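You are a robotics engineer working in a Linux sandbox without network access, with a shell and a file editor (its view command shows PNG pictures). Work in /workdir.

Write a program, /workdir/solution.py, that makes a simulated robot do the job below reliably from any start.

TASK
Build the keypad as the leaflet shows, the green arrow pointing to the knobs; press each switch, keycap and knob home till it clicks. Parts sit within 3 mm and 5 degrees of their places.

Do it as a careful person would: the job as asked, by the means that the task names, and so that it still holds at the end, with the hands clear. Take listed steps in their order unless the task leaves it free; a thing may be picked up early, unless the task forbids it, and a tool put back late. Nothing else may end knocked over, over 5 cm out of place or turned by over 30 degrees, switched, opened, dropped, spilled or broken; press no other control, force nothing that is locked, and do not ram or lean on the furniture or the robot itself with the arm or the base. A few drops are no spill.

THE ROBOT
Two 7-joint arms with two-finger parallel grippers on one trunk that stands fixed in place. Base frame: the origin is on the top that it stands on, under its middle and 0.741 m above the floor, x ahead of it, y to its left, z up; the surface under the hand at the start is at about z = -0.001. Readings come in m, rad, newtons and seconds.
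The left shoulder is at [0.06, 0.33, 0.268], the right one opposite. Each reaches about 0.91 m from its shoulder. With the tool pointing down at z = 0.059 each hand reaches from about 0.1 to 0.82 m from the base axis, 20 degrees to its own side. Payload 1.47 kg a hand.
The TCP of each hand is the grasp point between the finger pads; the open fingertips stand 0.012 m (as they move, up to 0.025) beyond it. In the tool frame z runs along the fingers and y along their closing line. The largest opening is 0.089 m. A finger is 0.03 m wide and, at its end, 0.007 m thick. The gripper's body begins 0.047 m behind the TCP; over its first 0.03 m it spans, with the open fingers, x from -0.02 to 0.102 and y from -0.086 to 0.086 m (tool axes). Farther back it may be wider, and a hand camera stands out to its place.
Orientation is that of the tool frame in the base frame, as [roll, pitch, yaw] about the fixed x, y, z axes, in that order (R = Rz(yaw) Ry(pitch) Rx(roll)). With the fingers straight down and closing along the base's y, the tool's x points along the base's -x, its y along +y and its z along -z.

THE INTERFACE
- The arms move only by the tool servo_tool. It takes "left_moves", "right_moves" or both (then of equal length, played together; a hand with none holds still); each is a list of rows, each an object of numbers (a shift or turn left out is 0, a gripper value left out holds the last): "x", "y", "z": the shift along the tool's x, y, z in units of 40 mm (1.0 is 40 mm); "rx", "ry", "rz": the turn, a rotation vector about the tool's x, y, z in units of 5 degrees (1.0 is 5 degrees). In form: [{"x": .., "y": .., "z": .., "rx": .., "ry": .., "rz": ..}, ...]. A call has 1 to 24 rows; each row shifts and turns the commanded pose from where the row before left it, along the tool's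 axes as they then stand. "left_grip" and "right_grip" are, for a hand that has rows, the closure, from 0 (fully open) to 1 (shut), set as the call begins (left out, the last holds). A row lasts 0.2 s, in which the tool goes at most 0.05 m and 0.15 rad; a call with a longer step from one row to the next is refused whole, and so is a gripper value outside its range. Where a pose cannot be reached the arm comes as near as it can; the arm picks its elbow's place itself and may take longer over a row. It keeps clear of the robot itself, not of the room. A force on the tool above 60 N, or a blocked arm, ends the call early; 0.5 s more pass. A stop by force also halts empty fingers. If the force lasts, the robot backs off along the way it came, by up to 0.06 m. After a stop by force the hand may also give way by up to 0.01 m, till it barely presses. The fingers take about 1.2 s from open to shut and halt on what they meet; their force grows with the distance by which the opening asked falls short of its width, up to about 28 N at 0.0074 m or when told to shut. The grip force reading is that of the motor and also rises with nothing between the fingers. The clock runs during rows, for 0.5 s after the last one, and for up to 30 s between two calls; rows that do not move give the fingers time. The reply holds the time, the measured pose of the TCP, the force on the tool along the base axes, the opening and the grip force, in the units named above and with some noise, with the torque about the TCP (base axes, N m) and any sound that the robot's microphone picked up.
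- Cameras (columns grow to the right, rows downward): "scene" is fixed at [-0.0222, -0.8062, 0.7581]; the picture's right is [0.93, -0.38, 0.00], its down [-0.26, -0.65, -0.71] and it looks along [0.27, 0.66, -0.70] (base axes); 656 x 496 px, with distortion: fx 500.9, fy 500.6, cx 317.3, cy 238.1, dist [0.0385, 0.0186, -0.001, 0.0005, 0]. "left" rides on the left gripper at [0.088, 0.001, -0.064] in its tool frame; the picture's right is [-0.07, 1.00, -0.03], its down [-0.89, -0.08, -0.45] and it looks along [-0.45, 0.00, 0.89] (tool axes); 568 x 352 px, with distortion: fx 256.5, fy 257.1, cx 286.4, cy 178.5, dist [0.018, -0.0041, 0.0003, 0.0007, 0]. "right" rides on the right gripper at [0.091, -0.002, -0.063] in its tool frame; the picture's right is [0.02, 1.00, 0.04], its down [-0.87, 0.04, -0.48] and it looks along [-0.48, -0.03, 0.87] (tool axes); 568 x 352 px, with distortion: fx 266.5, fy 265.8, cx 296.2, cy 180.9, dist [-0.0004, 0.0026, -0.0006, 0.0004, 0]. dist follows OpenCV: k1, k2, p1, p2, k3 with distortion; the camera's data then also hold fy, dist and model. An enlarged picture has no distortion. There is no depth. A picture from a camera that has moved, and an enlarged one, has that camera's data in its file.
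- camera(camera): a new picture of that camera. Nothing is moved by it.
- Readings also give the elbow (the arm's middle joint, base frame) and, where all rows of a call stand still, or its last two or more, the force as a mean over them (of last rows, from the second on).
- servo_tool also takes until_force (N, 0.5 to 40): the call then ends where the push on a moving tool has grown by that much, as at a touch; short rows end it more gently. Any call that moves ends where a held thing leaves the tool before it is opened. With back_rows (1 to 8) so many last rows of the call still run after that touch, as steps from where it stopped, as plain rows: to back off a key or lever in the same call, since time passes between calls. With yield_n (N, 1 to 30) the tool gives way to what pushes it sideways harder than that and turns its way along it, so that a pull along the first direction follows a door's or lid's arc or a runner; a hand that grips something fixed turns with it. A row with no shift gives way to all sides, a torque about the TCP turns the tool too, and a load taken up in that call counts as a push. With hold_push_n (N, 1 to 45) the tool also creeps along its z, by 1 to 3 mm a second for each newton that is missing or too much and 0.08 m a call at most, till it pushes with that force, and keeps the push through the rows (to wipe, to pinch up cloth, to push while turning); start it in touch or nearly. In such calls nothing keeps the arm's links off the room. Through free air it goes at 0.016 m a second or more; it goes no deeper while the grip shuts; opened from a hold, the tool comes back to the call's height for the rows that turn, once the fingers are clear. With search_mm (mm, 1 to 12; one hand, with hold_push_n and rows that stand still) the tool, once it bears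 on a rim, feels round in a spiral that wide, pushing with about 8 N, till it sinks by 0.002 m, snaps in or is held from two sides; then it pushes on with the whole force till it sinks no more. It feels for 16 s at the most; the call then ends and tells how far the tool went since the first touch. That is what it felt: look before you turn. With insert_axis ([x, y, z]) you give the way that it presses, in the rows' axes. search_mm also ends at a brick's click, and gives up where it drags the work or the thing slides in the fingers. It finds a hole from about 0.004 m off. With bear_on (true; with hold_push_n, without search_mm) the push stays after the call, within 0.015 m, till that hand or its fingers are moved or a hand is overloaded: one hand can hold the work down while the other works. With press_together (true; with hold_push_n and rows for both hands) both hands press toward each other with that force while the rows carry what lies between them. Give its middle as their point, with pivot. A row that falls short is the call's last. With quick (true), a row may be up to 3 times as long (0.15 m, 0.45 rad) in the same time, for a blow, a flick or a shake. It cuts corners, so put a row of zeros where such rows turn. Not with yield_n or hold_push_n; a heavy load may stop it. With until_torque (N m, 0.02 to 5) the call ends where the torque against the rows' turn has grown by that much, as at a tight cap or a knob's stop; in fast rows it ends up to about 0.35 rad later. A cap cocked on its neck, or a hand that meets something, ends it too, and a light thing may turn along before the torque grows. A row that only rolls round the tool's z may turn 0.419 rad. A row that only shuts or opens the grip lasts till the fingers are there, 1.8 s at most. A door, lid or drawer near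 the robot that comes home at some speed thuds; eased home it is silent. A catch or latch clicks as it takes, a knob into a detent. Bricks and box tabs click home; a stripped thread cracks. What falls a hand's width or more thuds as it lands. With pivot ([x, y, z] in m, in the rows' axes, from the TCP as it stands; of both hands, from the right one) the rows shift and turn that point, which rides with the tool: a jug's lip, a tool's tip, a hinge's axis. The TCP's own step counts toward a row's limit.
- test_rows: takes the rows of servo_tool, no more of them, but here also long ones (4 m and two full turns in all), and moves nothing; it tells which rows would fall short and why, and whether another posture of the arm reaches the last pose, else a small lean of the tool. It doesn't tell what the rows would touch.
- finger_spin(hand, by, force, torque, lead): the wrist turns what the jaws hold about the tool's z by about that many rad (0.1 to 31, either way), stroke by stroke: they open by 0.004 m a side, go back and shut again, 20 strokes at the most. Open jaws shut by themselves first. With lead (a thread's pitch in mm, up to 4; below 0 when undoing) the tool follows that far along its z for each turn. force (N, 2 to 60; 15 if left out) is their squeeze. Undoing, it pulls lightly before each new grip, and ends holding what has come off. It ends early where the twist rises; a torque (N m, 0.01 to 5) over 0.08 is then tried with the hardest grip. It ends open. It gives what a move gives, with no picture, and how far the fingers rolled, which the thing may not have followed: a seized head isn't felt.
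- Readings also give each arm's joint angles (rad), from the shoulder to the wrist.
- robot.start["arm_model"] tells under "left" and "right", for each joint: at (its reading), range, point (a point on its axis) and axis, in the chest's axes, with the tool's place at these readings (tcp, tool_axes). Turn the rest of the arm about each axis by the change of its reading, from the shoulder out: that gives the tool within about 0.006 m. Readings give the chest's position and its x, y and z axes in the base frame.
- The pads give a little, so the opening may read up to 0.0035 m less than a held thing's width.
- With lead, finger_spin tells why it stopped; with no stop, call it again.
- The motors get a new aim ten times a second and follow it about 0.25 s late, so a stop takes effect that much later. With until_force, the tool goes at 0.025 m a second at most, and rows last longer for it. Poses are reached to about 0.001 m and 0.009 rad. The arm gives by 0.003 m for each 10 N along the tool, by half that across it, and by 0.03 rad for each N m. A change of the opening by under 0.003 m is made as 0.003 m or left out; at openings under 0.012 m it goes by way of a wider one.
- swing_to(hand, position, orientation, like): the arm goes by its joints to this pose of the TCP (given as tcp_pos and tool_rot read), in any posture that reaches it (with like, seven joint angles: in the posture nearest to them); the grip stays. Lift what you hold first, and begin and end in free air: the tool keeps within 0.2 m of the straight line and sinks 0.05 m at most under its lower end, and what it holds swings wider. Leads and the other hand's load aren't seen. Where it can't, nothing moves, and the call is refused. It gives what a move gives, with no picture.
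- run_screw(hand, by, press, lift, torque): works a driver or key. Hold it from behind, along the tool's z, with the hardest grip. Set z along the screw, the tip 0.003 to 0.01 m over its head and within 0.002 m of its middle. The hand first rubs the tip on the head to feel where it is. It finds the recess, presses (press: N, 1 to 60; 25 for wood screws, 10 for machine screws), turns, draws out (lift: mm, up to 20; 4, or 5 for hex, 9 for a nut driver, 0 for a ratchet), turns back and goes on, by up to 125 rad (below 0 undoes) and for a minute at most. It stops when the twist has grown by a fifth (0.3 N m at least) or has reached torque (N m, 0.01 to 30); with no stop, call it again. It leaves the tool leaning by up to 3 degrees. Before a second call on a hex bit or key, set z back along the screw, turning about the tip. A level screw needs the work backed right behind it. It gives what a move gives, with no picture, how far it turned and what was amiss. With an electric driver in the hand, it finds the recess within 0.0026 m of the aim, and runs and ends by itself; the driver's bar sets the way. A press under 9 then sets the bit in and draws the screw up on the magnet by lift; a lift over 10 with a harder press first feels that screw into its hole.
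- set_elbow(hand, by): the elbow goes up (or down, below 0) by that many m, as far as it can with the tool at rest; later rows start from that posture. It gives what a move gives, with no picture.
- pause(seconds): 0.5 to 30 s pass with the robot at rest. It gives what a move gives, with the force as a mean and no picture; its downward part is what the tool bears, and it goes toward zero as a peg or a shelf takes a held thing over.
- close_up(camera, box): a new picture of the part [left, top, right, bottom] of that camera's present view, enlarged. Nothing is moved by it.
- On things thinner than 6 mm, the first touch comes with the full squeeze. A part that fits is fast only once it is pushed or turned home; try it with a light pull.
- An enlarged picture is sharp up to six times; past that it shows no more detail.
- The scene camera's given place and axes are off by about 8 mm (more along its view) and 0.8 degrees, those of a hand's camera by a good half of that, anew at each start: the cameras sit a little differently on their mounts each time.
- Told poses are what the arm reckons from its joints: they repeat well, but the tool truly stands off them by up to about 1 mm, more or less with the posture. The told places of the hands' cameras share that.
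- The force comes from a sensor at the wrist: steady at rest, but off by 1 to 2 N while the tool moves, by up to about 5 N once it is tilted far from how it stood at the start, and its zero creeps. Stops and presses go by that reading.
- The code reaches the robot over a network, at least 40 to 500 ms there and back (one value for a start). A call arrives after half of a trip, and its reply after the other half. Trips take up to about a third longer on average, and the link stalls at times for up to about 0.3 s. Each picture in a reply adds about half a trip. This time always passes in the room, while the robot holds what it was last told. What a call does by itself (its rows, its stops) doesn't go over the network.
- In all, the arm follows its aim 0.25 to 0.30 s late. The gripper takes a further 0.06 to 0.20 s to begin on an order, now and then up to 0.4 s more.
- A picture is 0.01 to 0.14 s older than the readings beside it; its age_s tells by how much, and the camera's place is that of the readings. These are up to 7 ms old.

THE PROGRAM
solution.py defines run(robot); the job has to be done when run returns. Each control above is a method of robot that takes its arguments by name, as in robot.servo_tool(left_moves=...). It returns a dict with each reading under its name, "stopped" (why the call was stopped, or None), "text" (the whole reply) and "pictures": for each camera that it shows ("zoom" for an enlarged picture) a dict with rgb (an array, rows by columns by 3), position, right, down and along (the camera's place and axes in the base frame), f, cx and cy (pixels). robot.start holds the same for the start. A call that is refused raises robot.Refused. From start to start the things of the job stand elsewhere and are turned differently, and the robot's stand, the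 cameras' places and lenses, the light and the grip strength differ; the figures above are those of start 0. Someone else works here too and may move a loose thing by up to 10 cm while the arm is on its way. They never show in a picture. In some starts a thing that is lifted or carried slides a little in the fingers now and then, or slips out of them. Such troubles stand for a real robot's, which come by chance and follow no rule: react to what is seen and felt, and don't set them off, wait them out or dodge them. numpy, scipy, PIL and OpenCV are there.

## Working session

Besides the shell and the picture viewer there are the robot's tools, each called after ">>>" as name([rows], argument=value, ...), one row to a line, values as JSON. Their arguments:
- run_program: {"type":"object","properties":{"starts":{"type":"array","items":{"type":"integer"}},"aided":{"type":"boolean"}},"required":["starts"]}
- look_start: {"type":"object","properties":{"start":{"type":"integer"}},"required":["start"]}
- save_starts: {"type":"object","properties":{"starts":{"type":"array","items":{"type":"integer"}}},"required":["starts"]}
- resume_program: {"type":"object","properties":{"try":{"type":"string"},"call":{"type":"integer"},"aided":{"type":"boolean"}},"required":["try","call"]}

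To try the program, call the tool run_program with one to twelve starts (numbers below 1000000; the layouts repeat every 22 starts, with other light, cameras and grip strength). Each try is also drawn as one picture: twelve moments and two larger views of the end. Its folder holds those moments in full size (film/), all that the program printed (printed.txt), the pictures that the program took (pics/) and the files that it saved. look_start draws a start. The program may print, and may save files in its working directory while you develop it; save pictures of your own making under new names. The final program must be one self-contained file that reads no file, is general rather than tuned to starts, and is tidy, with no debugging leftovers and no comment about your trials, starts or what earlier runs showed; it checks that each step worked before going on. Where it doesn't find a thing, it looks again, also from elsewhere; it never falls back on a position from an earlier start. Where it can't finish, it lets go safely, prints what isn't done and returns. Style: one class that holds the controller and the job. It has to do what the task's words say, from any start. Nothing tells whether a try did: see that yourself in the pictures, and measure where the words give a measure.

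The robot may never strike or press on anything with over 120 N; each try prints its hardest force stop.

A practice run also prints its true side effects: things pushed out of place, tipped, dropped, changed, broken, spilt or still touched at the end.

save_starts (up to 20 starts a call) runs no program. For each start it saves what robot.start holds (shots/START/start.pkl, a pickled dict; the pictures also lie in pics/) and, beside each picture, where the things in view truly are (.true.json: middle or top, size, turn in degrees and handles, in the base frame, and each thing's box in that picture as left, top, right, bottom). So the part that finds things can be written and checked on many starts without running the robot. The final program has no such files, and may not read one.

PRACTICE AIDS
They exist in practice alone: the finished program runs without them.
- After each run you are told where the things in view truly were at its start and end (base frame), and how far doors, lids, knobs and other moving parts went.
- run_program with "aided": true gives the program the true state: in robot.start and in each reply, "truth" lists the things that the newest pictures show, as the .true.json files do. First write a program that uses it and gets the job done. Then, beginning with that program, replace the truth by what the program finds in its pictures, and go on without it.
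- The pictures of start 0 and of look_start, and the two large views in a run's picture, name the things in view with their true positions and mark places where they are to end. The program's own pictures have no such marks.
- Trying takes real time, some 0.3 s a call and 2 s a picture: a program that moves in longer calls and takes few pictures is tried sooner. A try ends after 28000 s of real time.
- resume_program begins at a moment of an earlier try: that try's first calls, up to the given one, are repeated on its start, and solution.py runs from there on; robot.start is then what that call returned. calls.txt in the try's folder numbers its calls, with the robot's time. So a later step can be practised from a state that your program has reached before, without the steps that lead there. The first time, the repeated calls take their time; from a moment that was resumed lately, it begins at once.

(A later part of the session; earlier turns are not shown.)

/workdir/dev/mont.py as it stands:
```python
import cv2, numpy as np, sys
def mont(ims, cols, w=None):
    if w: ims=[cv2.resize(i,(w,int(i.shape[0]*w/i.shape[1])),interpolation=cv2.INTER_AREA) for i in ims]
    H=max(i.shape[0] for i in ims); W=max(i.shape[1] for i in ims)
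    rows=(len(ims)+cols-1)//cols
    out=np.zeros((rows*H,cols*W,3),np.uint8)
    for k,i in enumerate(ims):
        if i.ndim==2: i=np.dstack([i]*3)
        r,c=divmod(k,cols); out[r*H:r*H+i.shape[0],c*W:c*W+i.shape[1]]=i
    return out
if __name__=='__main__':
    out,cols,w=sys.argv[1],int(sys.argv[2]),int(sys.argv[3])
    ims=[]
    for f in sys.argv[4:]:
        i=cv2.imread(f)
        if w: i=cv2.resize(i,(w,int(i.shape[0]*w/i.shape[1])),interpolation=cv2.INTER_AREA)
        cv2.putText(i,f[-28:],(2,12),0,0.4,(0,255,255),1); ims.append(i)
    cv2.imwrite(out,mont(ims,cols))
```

View /workdir/view/a.png

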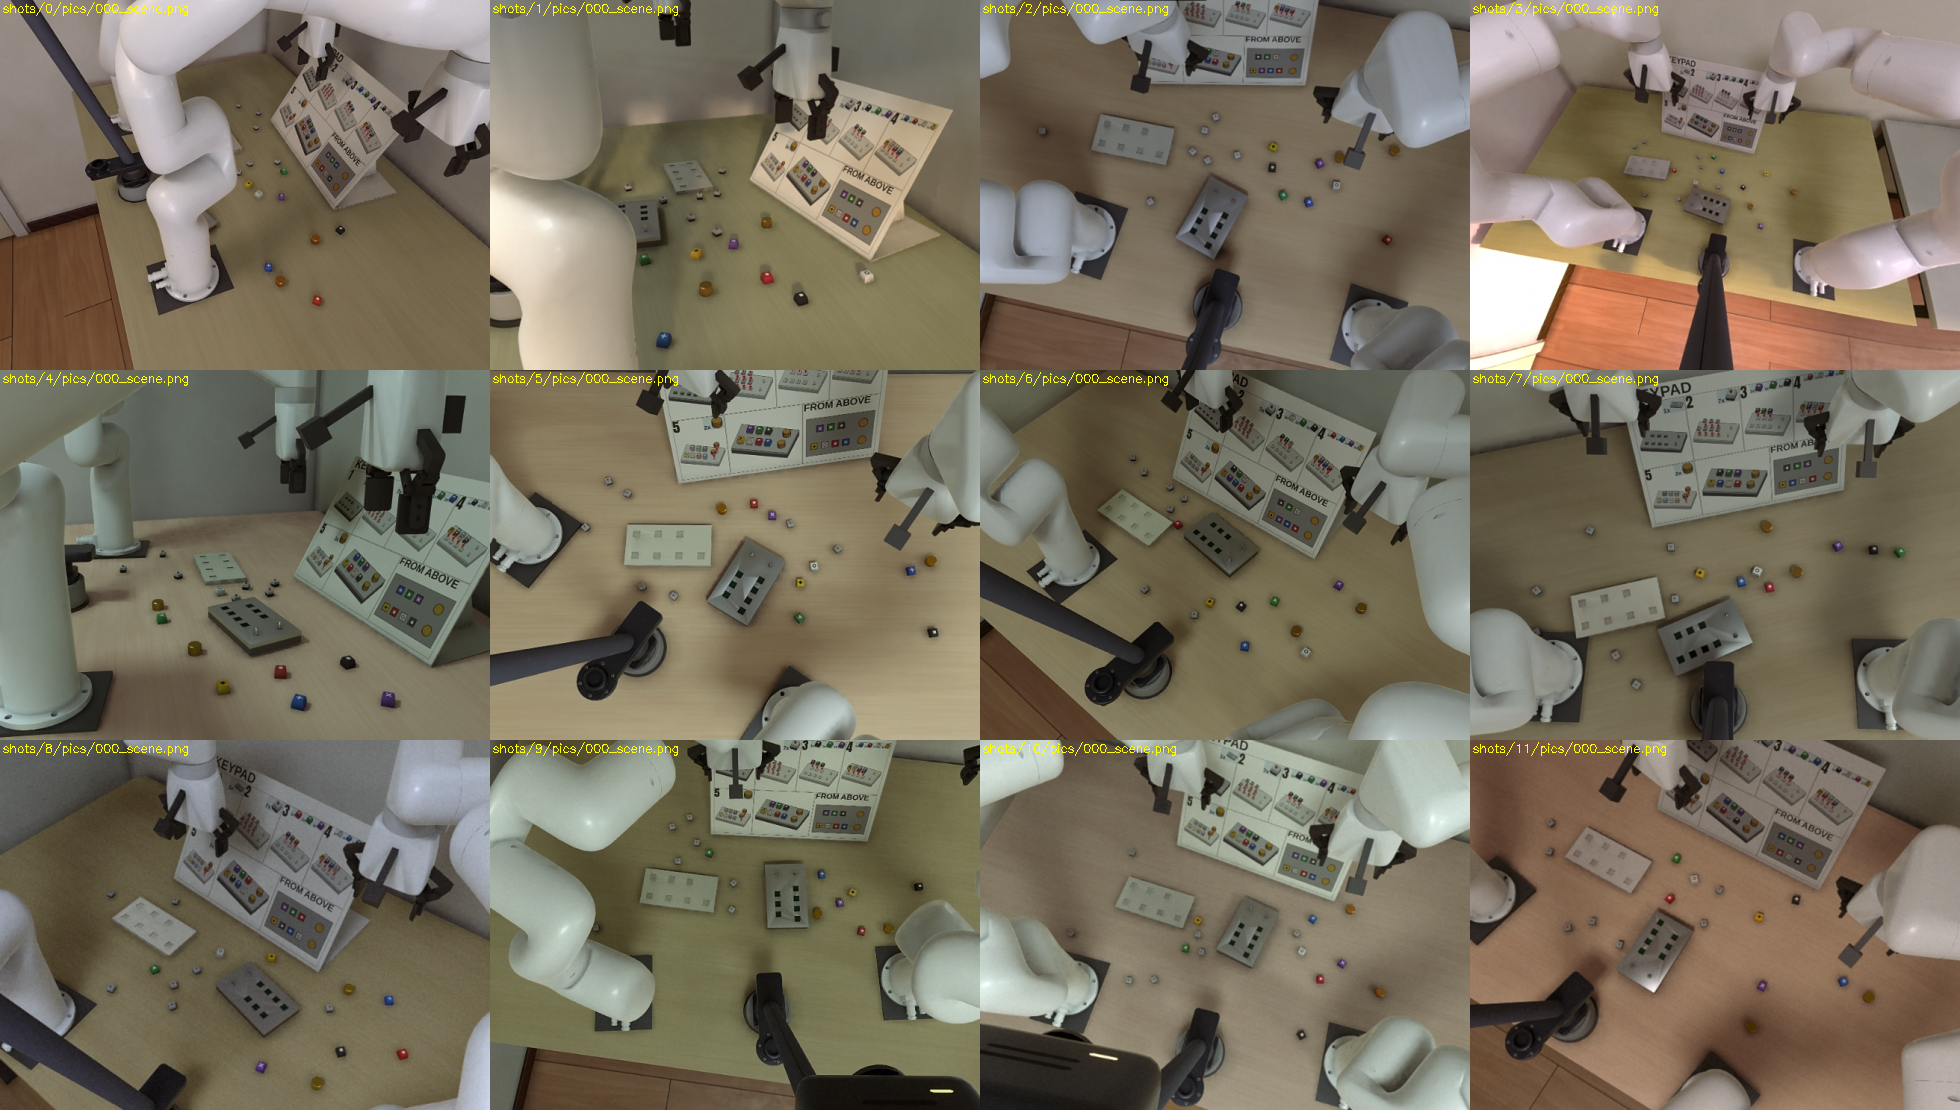

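View /workdir/view/b.png

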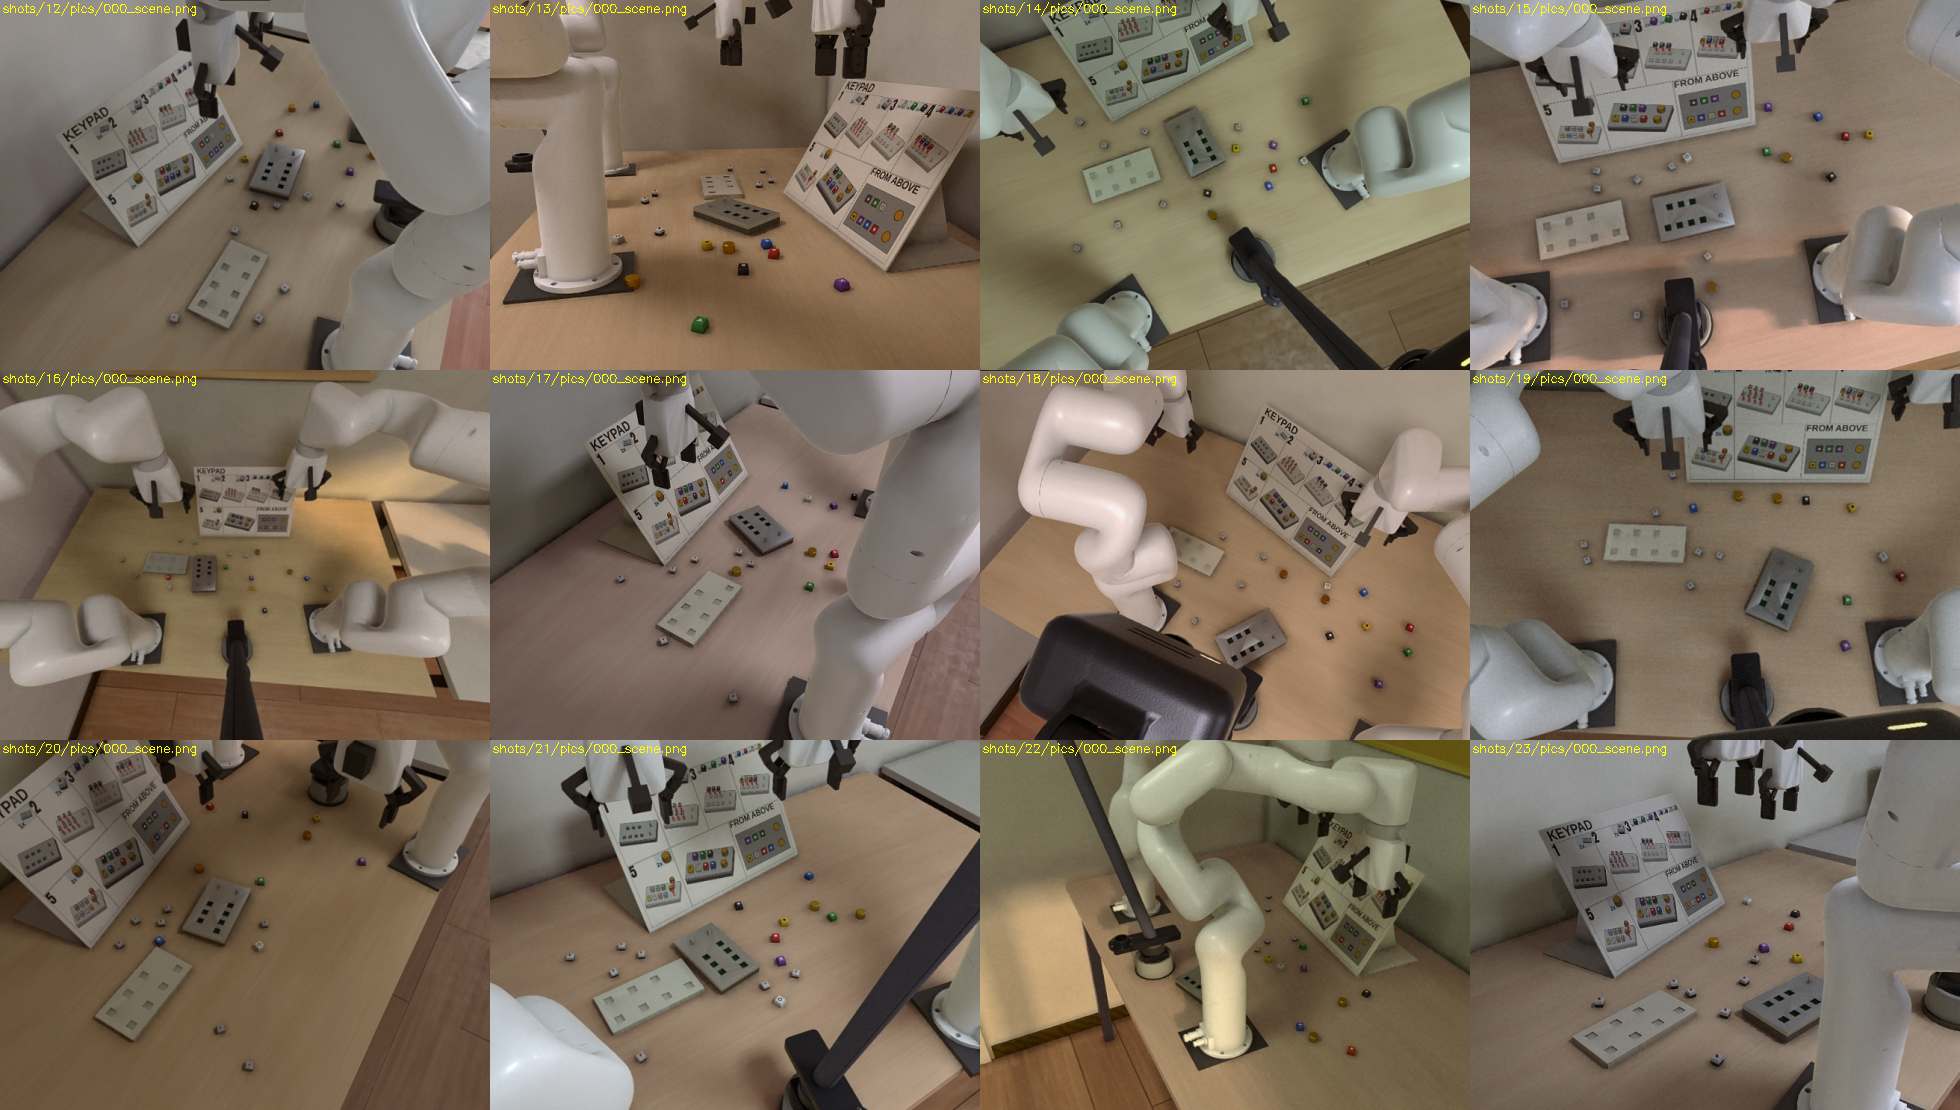

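```bash
cd /workdir; cat > /tmp/a.py <<'E'
import pickle, json, numpy as np, cv2
S=900
ims=[]
allp=[]
for i in range(22):
    s=pickle.load(open(f'shots/{i}/start.pkl','rb'))
    t=json.load(open(f'shots/{i}/pics/000_scene.true.json'))['things']
    from collections import Counter
    c=Counter(x['name'].split()[-1] for x in t)
    P=np.array([x['centre'][:2] for x in t if 'case' not in x['name'] and 'leaf' not in x['name']])
    D=np.linalg.norm(P[:,None]-P[None],axis=2)+np.eye(len(P))
    cs=[x for x in t if 'case' in x['name']][0]
    a=np.radians(cs['yaw']); R=np.array([[np.cos(a),-np.sin(a)],[np.sin(a),np.cos(a)]])
    L=np.abs((P-cs['centre'][:2])@R)-np.array(cs['size'][:2])/2
    dc=np.linalg.norm(np.maximum(L,0),axis=1).min()
    print(i,dict(c),'L',s['left_tcp_pos'],'R',s['right_tcp_pos'],'x',P[:,0].min(),P[:,0].max(),'y',P[:,1].min(),P[:,1].max(),'mind %.3f case %.3f'%(D.min(),dc),'base %.3f'%min(np.linalg.norm(P-[.06,.33],axis=1).min(),np.linalg.norm(P-[.06,-.33],axis=1).min()), 'post %.3f'%np.linalg.norm(P,axis=1).min(), [x for x in t if 'leaf' in x['name']])
E
python3 /tmp/a.py
```

```text
0 {'case': 1, 'switch': 6, 'keycap': 7, 'knob': 2} L [0.5218, 0.0009, 0.2715] R [0.4805, -0.4598, 0.3441] x 0.233 0.471 y -0.489 0.284 mind 0.044 case 0.159 base 0.179 post 0.293 []
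1 {'case': 1, 'switch': 7, 'keycap': 7, 'knob': 1} L [0.3706, 0.2767, 0.3445] R [0.4575, -0.0722, 0.244] x 0.174 0.529 y -0.194 0.337 mind 0.043 case 0.028 base 0.184 post 0.206 []
2 {'case': 1, 'switch': 7, 'keycap': 7, 'knob': 1} L [0.4009, 0.2312, 0.2637] R [0.3702, -0.127, 0.3151] x 0.171 0.463 y -0.314 0.521 mind 0.041 case 0.040 base 0.156 post 0.279 []
3 {'case': 1, 'switch': 7, 'keycap': 7, 'knob': 1} L [0.3905, 0.2502, 0.3228] R [0.4558, -0.0804, 0.2486] x 0.159 0.444 y -0.26 0.437 mind 0.049 case 0.031 base 0.136 post 0.216 []
4 {'case': 1, 'switch': 7, 'keycap': 7, 'knob': 1} L [0.4602, 0.0477, 0.2177] R [0.4827, -0.4139, 0.2708] x 0.1 0.518 y -0.372 0.268 mind 0.048 case 0.041 base 0.138 post 0.196 []
5 {'case': 1, 'switch': 7, 'keycap': 7, 'knob': 1} L [0.3779, 0.1011, 0.3114] R [0.399, -0.283, 0.3098] x 0.104 0.447 y -0.467 0.28 mind 0.043 case 0.047 base 0.111 post 0.124 []
6 {'case': 1, 'switch': 7, 'keycap': 7, 'knob': 1} L [0.4137, 0.2087, 0.3043] R [0.4224, -0.189, 0.294] x 0.128 0.446 y -0.24 0.492 mind 0.046 case 0.039 base 0.193 post 0.162 []
7 {'case': 1, 'switch': 7, 'keycap': 7, 'knob': 1} L [0.4262, 0.1811, 0.3029] R [0.4112, -0.2123, 0.2759] x 0.041 0.363 y -0.379 0.381 mind 0.041 case 0.044 base 0.087 post 0.165 []
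8 {'case': 1, 'switch': 7, 'keycap': 7, 'knob': 1} L [0.4217, 0.1916, 0.2615] R [0.4274, -0.1776, 0.2968] x 0.182 0.465 y -0.299 0.456 mind 0.051 case 0.048 base 0.139 post 0.217 []
9 {'case': 1, 'switch': 7, 'keycap': 6, 'knob': 2} L [0.459, 0.059, 0.2574] R [0.3877, -0.4065, 0.3306] x 0.178 0.489 y -0.385 0.398 mind 0.040 case 0.025 base 0.125 post 0.253 []
10 {'case': 1, 'switch': 7, 'keycap': 7, 'knob': 1} L [0.4371, 0.1547, 0.2957] R [0.3434, -0.1875, 0.342] x 0.094 0.44 y -0.27 0.382 mind 0.036 case 0.036 base 0.126 post 0.197 []
11 {'case': 1, 'switch': 7, 'keycap': 7, 'knob': 1} L [0.3857, 0.0683, 0.3392] R [0.4407, -0.3396, 0.2734] x 0.127 0.513 y -0.379 0.364 mind 0.054 case 0.028 base 0.167 post 0.177 []
12 {'case': 1, 'switch': 7, 'keycap': 7, 'knob': 1} L [0.3843, 0.0753, 0.3357] R [0.3898, -0.2491, 0.2773] x 0.072 0.41 y -0.396 0.341 mind 0.054 case 0.028 base 0.111 post 0.137 []
13 {'case': 1, 'switch': 7, 'keycap': 7, 'knob': 1} L [0.3785, 0.0999, 0.3075] R [0.442, -0.3709, 0.3008] x 0.112 0.495 y -0.504 0.264 mind 0.039 case 0.057 base 0.131 post 0.163 []
14 {'case': 1, 'switch': 7, 'keycap': 7, 'knob': 1} L [0.4599, 0.2031, 0.2799] R [0.3946, -0.2409, 0.3071] x 0.129 0.545 y -0.35 0.342 mind 0.047 case 0.040 base 0.108 post 0.148 []
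15 {'case': 1, 'switch': 7, 'keycap': 7, 'knob': 1} L [0.3789, 0.0994, 0.304] R [0.4154, -0.2046, 0.3054] x 0.031 0.46 y -0.454 0.233 mind 0.039 case 0.050 base 0.098 post 0.089 []
16 {'case': 1, 'switch': 7, 'keycap': 7, 'knob': 1} L [0.3513, 0.173, 0.3318] R [0.4101, -0.2142, 0.3073] x 0.128 0.474 y -0.377 0.478 mind 0.044 case 0.039 base 0.149 post 0.171 []
17 {'case': 1, 'switch': 7, 'keycap': 7, 'knob': 1} L [0.4519, 0.0999, 0.265] R [0.3876, -0.2525, 0.3432] x 0.15 0.571 y -0.344 0.348 mind 0.044 case 0.040 base 0.099 post 0.156 []
18 {'case': 1, 'switch': 5, 'keycap': 7, 'knob': 2, 'leaflet': 1} L [0.438, 0.4678, 0.2459] R [0.4592, -0.0578, 0.247] x 0.122 0.447 y -0.299 0.309 mind 0.041 case 0.071 base 0.125 post 0.239 [{'name': 'leaflet', 'centre': [0.574, 0.147, 0.123], 'size': [0.416, 0.191, 0.263], 'yaw': -101.0, 'tilt': 0, 'foot_top_z': [-0.008, 0.254], 'box': [329, 44, 528, 278]}]
19 {'case': 1, 'switch': 7, 'keycap': 7, 'knob': 1} L [0.3803, 0.0925, 0.3359] R [0.4769, -0.3664, 0.2588] x 0.094 0.538 y -0.362 0.34 mind 0.040 case 0.093 base 0.120 post 0.235 []
20 {'case': 1, 'switch': 7, 'keycap': 7, 'knob': 1} L [0.3869, 0.2538, 0.3203] R [0.4589, -0.0592, 0.2502] x 0.112 0.73 y -0.209 0.314 mind 0.039 case 0.044 base 0.163 post 0.118 []
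21 {'case': 1, 'switch': 7, 'keycap': 7, 'knob': 1} L [0.3602, 0.1536, 0.3365] R [0.3677, -0.1354, 0.3334] x 0.188 0.525 y -0.254 0.301 mind 0.043 case 0.036 base 0.167 post 0.215 []
```

>>> look_start(start=5)

```text
clock: 0.0
left_tcp_pos: [0.3779, 0.1011, 0.3114]
left_tool_rot: [-3.142, 0.0, 3.14]
left_force: [0.0, 0.0, 0.0]
left_wrist_torque: [0.0, 0.0, 0.0]
left_finger_gap: 0.0889
left_grasp_force: 0.0
left_joint angles: [0.864, -0.304, -0.206, 2.105, -0.063, 1.335, -2.463]
left_elbow: [0.043, 0.3661, 0.563]
right_tcp_pos: [0.399, -0.283, 0.3098]
right_tool_rot: [-3.142, -0.002, -3.14]
right_force: [0.0, 0.0, 0.0]
right_wrist_torque: [0.0, 0.0, 0.0]
right_finger_gap: 0.0889
right_grasp_force: 0.0
right_joint angles: [1.41, -0.876, -0.85, 2.201, -0.614, 1.606, -2.384]
right_elbow: [0.066, -0.5369, 0.482]
chest position: [0.0, -0.0, 0.268]
chest axes: [[1.0, -0.0002, 0.0], [0.0002, 1.0, 0.0], [0.0, 0.0, 1.0]]
pictures: runs/003_start5/pics/000_scene.png, runs/003_start5/pics/000_right.png, runs/003_start5/pics/000_left.png
```

```bash
cd /workdir; cat > dev/base.py <<'E'
import numpy as np, cv2, pickle
from scipy.spatial.transform import Rotation as Rot
def Rz(a): return Rot.from_euler('z',a).as_matrix()
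DOWN=np.diag([-1.,1.,-1.])
class B:
    def __init__(s,robot):
        s.r=robot; s.st=dict(robot.start); s.n=0
        s.cmd={h:s.pose(h) for h in('left','right')}
    def upd(s,o):
        s.st.update(o); return o
    def pose(s,h):
        return np.array(s.st[h+'_tcp_pos']),Rot.from_euler('xyz',s.st[h+'_tool_rot']).as_matrix()
    def rows(s,h,p,R,step=0.045,astep=0.14,frm=None):
        p0,R0=frm or s.pose(h)
        w=Rot.from_matrix(R0.T@R).as_rotvec()
        n=max(1,int(np.ceil(max(np.linalg.norm(p-p0)/step,np.linalg.norm(w)/astep))))
        out=[];Rc=R0
        for i in range(n):
            d=Rc.T@(p-p0)/n/0.04; r=np.degrees(w/n)/5
            out.append(dict(zip(('x','y','z','rx','ry','rz'),map(float,[*d,*r]))))
            Rc=Rc@Rot.from_rotvec(w/n).as_matrix()
        return out
    def go(s,h,p,R,grip=None,step=0.045,**kw):
        rows=s.rows(h,np.array(p,float),R,step)
        for i in range(0,len(rows),24):
            a={h+'_moves':rows[i:i+24]}
            if grip is not None: a[h+'_grip']=grip
            o=s.upd(s.r.servo_tool(**a,**kw))
        q,Q=s.pose(h)
        print('go',h,np.round(p,4),'err',np.round((q-p)*1000,1),np.round(np.degrees(Rot.from_matrix(Q@R.T).as_rotvec()),2),o['stopped'],'t',o['clock'],'F',o[h+'_force'],'gap',o[h+'_finger_gap'],list(o['pictures']))
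        return o
    def px(s,pic,X):
        d=np.array(X)-pic['position']; z=d@pic['along']
        return np.array([pic['cx']+pic['f']*(d@pic['right'])/z,pic['cy']+pic['f']*(d@pic['down'])/z])
    def zoom(s,cam,pic,X,k):
        H,W=pic['rgb'].shape[:2]; u=s.px(pic,X); w,h=W/k/2,H/k/2
        u=np.clip(u,[w,h],[W-w,H-h])
        o=s.r.close_up(camera=cam,box=[int(u[0]-w),int(u[1]-h),int(u[0]+w),int(u[1]+h)])
        return o
E
cat dev/base.py > solution.py; cat >> solution.py <<'E'
def run(robot):
    b=B(robot)
    T=robot.start['truth']
    print(T)
    T=T['things'] if isinstance(T,dict) else T
    sc=robot.start['pictures']['scene']
    o=robot.close_up(camera='scene',box=[220,0,540,160]); print(o['text']); print({k:v for k,v in o.items() if k not in('pictures','truth')}); print({k:(v if k!='rgb' else v.shape) for k,v in o['pictures']['zoom'].items()})
    o=b.go('left',[0.35,0.3,0.3],DOWN); print(o['text'])
    Rt=Rot.from_euler('y',-0.5).as_matrix()@DOWN
    o=b.go('right',[0.36,-0.10,0.3],Rt)
    o=robot.camera(camera='right'); print(o['text']); p=o['pictures']['right']
    for bx in ([100,0,300,180],[270,0,470,180],[100,150,300,330],[270,150,470,330]):
        o=robot.close_up(camera='right',box=bx); print(o['clock'] if 'clock' in o else None, o['pictures']['zoom']['rgb'].shape)
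    case=[t for t in T if 'case' in t['name']][0]
    c=np.array(case['centre'])
    o=b.go('right',c+[0.05,0,0.09],DOWN)
    p=robot.camera(camera='right')['pictures']['right']
    b.zoom('right',p,c+[0.055,0,0.005],3)
    b.zoom('right',p,c+[-0.02,0,0.005],3)
    b.zoom('right',p,c+[0.055,0.02,0.01],6)
    b.zoom('right',p,c+[-0.02,0.02,0.005],6)
    for nm in('key switch','green keycap','brass knob','white keycap'):
        t=min([t for t in T if t['name']==nm],key=lambda t:t['centre'][1])
        print(t)
        c=np.array(t['centre'])
        b.go('right',c+[0.0,0,0.09],DOWN)
        b.go('right',c+[0.0,0,0.03],DOWN)
        p=robot.camera(camera='right')['pictures']['right']
        b.zoom('right',p,c,5)
        b.go('right',c+[0.0,0,0.09],DOWN)
E
```

```text
(no output)
```

>>> run_program(starts=[5], aided=true)

```text
start 5: the program ran to its end; ended at 29 s after 34 calls; force stops 0; side effects: none; picture: runs/004_start5/film.png
truly, at the start (base frame, m): keypad case middle [0.232, -0.102, 0.01], turned 3.0 degrees; key switch middle [0.251, 0.227, 0.0], turned -168.0 degrees; purple keycap middle [0.387, -0.062, -0.001], turned -57.0 degrees; key switch middle [0.392, -0.105, 0.0], turned 50.0 degrees; green keycap middle [0.232, -0.231, -0.001], turned 165.0 degrees; key switch middle [0.124, 0.006, 0.0], turned -178.0 degrees; black keycap middle [0.357, -0.467, -0.001], turned -48.0 degrees; key switch middle [0.401, -0.218, 0.0], turned 77.0 degrees; yellow keycap middle [0.294, -0.193, -0.001], turned 121.0 degrees; key switch middle [0.251, 0.28, 0.0], turned -32.0 degrees; white keycap middle [0.34, -0.197, -0.001], turned 44.0 degrees; key switch middle [0.104, 0.072, 0.0], turned 151.0 degrees; red keycap middle [0.388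, -0.014, -0.001], turned -52.0 degrees; key switch middle [0.138, 0.251, 0.0], turned 170.0 degrees; blue keycap middle [0.447, -0.369, -0.001], turned 43.0 degrees; brass knob middle [0.337, 0.036, 0.0], turned 157.0 degrees
truly, at the end (base frame, m): keypad case middle [0.232, -0.102, 0.01], turned 3.0 degrees; key switch middle [0.251, 0.227, 0.0], turned -168.0 degrees; purple keycap middle [0.387, -0.062, -0.001], turned -57.0 degrees; key switch middle [0.392, -0.105, 0.0], turned 50.0 degrees; green keycap middle [0.232, -0.231, -0.001], turned 165.0 degrees; key switch middle [0.124, 0.006, 0.0], turned -178.0 degrees; key switch middle [0.401, -0.218, 0.0], turned 77.0 degrees; yellow keycap middle [0.294, -0.193, -0.001], turned 121.0 degrees; key switch middle [0.251, 0.28, 0.0], turned -32.0 degrees; white keycap middle [0.34, -0.197, -0.001], turned 44.0 degrees; key switch middle [0.104, 0.072, 0.0], turned 151.0 degrees; red keycap middle [0.388, -0.014, -0.001], turned -52.0 degrees; key switch middle [0.138, 0.251, 0.0], turned 170.0 degrees; blue keycap middle [0.447, -0.369, -0.001], turned 43.0 degrees; brass knob middle [0.337, 0.036, 0.0], turned 157.0 degrees; brass knob middle [0.487, -0.392, 0.0], turned -4.0 degrees
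4, 1.604, -2.384]
right_elbow: [0.067, -0.5372, 0.482]
left joints allow a turn about the tool's z of: [1.571, -6.283]
chest position: [0.0, -0.0, 0.268]
chest axes: [[1.0, 0.0, 0.0], [0.0, 1.0, 0.0], [0.0, 0.0, 1.0]]
go right [ 0.36 -0.1   0.3 ] err [ 0.   0.  -0.3] [-0.28 -0.06 -0.19] None t 4.6 F [0.9, 0.0, 0.1] gap 0.0889 []
taken
None (351, 568, 3)
None (351, 568, 3)
None (351, 568, 3)
None (351, 568, 3)
go right [ 0.282 -0.102  0.1  ] err [-0.3  0.5  0.1] [-0.15 -0.    0.02] None t 7.5 F [0.6, 0.5, -0.5] gap 0.0889 []
{'name': 'key switch', 'centre': [0.401, -0.218, 0.0], 'size': [0.015, 0.015, 0.016], 'yaw': 77.0, 'tilt': 0, 'foot_top_z': [-0.008, 0.008]}
go right [ 0.401 -0.218  0.09 ] err [ 0.4  1.5 -0.3] [0.38 0.23 0.21] None t 11.1 F [-0.1, 0.3, -0.1] gap 0.0889 []
go right [ 0.401 -0.218  0.03 ] err [ 0.2 -0.1 -0.4] [ 0.09 -0.17 -0.21] None t 12.9 F [-0.2, 0.1, -0.2] gap 0.0889 []
go right [ 0.401 -0.218  0.09 ] err [0.7 0.2 0.4] [-0.03 -0.11  0.09] None t 14.5 F [0.1, 0.3, -0.8] gap 0.0889 []
{'name': 'green keycap', 'centre': [0.232, -0.231, -0.001], 'size': [0.017, 0.017, 0.013], 'yaw': 165.0, 'tilt': 0, 'foot_top_z': [-0.008, 0.005]}
go right [ 0.232 -0.231  0.089] err [ 0.4 -0.5  0.2] [ 0.03 -0.4   0.21] None t 16.0 F [0.0, 0.1, -0.5] gap 0.0889 []
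go right [ 0.232 -0.231  0.029] err [-1.2 -0.4 -0.3] [-0.38  0.52  0.09] None t 17.0 F [0.5, 0.1, 0.0] gap 0.0889 []
go right [ 0.232 -0.231  0.089] err [-0.1 -0.4  0.6] [ 0.09 -0.17 -0.32] None t 18.6 F [0.2, 0.5, 0.0] gap 0.0889 []
{'name': 'brass knob', 'centre': [0.337, 0.036, 0.0], 'size': [0.021, 0.021, 0.016], 'yaw': 157.0, 'tilt': 0, 'foot_top_z': [-0.008, 0.008]}
go right [0.337 0.036 0.09 ] err [-0.2  0.6  0.4] [0.21 0.11 0.09] None t 20.9 F [0.0, 0.3, 0.1] gap 0.0889 []
go right [0.337 0.036 0.03 ] err [-0.2 -0.3  0.1] [ 0.09  0.23 -0.02] None t 22.0 F [0.2, 0.3, -0.3] gap 0.0889 []
go right [0.337 0.036 0.09 ] err [-0.7  0.8 -0.1] [-0.32 -0.23  0.03] None t 24.4 F [0.6, -0.1, -0.5] gap 0.0889 []
{'name': 'white keycap', 'centre': [0.34, -0.197, -0.001], 'size': [0.017, 0.017, 0.013], 'yaw': 44.0, 'tilt': 0, 'foot_top_z': [-0.008, 0.005]}
go right [ 0.34  -0.197  0.089] err [-1.4 -0.8 -0.7] [ 0.38 -0.   -0.02] None t 26.2 F [0.4, 0.3, 0.0] gap 0.0889 []
go right [ 0.34  -0.197  0.029] err [ 1.8 -0.8 -0.2] [-0.03  0.11 -0.02] None t 27.4 F [0.1, 0.8, 0.3] gap 0.0889 []
go right [ 0.34  -0.197  0.089] err [-0.6  1.1 -0.5] [ 0.21 -0.11 -0.03] None t 28.9 F [0.5, 0.3, -0.2] gap 0.0889 []
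```

```bash
cd /workdir; ls runs/004_start5 runs/004_start5/pics | tr '\n' ' '; sed -n 2,6p runs/004_start5/printed.txt | cut -c1-900; head -8 runs/004_start5/calls.txt; cd runs/004_start5/pics; python3 ../../../dev/mont.py /workdir/view/a.png 3 0 $(ls *.png | grep -v ^000| head -6); python3 ../../../dev/mont.py /workdir/view/b.png 3 0 $(ls *.png | grep -v ^000| tail -n +7)
```

```text
runs/004_start5: calls.txt film film.png pics printed.txt solution.py  runs/004_start5/pics: 000_left.json 000_left.png 000_right.json 000_right.png 000_scene.json 000_scene.png 001_zoom.json 001_zoom.png 004_right.json 004_right.png 005_zoom.json 005_zoom.png 007_zoom.json 007_zoom.png 008_zoom.json 008_zoom.png 009_zoom.json 009_zoom.png 011_right.json 011_right.png 012_zoom.json 012_zoom.png 013_zoom.json 013_zoom.png 014_zoom.json 014_zoom.png 015_zoom.json 015_zoom.png 019_right.json 019_right.png 020_zoom.json 020_zoom.png 025_right.json 025_right.png 026_zoom.json 026_zoom.png 030_right.json 030_right.png 032_zoom.json 032_zoom.png 037_right.json 037_right.png 038_zoom.json 038_zoom.png 2.06 times; it has an f, cx and cy of its own
{'stopped': None, 'text': '2.06 times; it has an f, cx and cy of its own', '2.06 times; it has an f, cx and cy of its own': ''}
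{'position': array([ 0.0278, -0.2501,  1.0006]), 'right': array([ 0.5576, -0.8301,  0.    ]), 'down': array([-0.7904, -0.531 , -0.3053]), 'along': array([ 0.2535,  0.1703, -0.9522]), 'f': 1359.4, 'cx': 257.6, 'cy': 543.1, 'age_s': 0.102, 'rgb': (502, 656, 3)}
go left [0.35 0.3  0.3 ] err [ 0.  -0.6  0.4] [ 0.02 -0.   -0.21] None t 2.7 F [-0.1, 0.0, 0.2] gap 0.0889 []
clock: 2.7
1 0.1 s close_up
2 2.7 s servo_tool
3 4.6 s servo_tool
4 4.8 s camera
5 5.0 s close_up
6 5.3 s close_up
7 5.5 s close_up
8 5.8 s close_up
```

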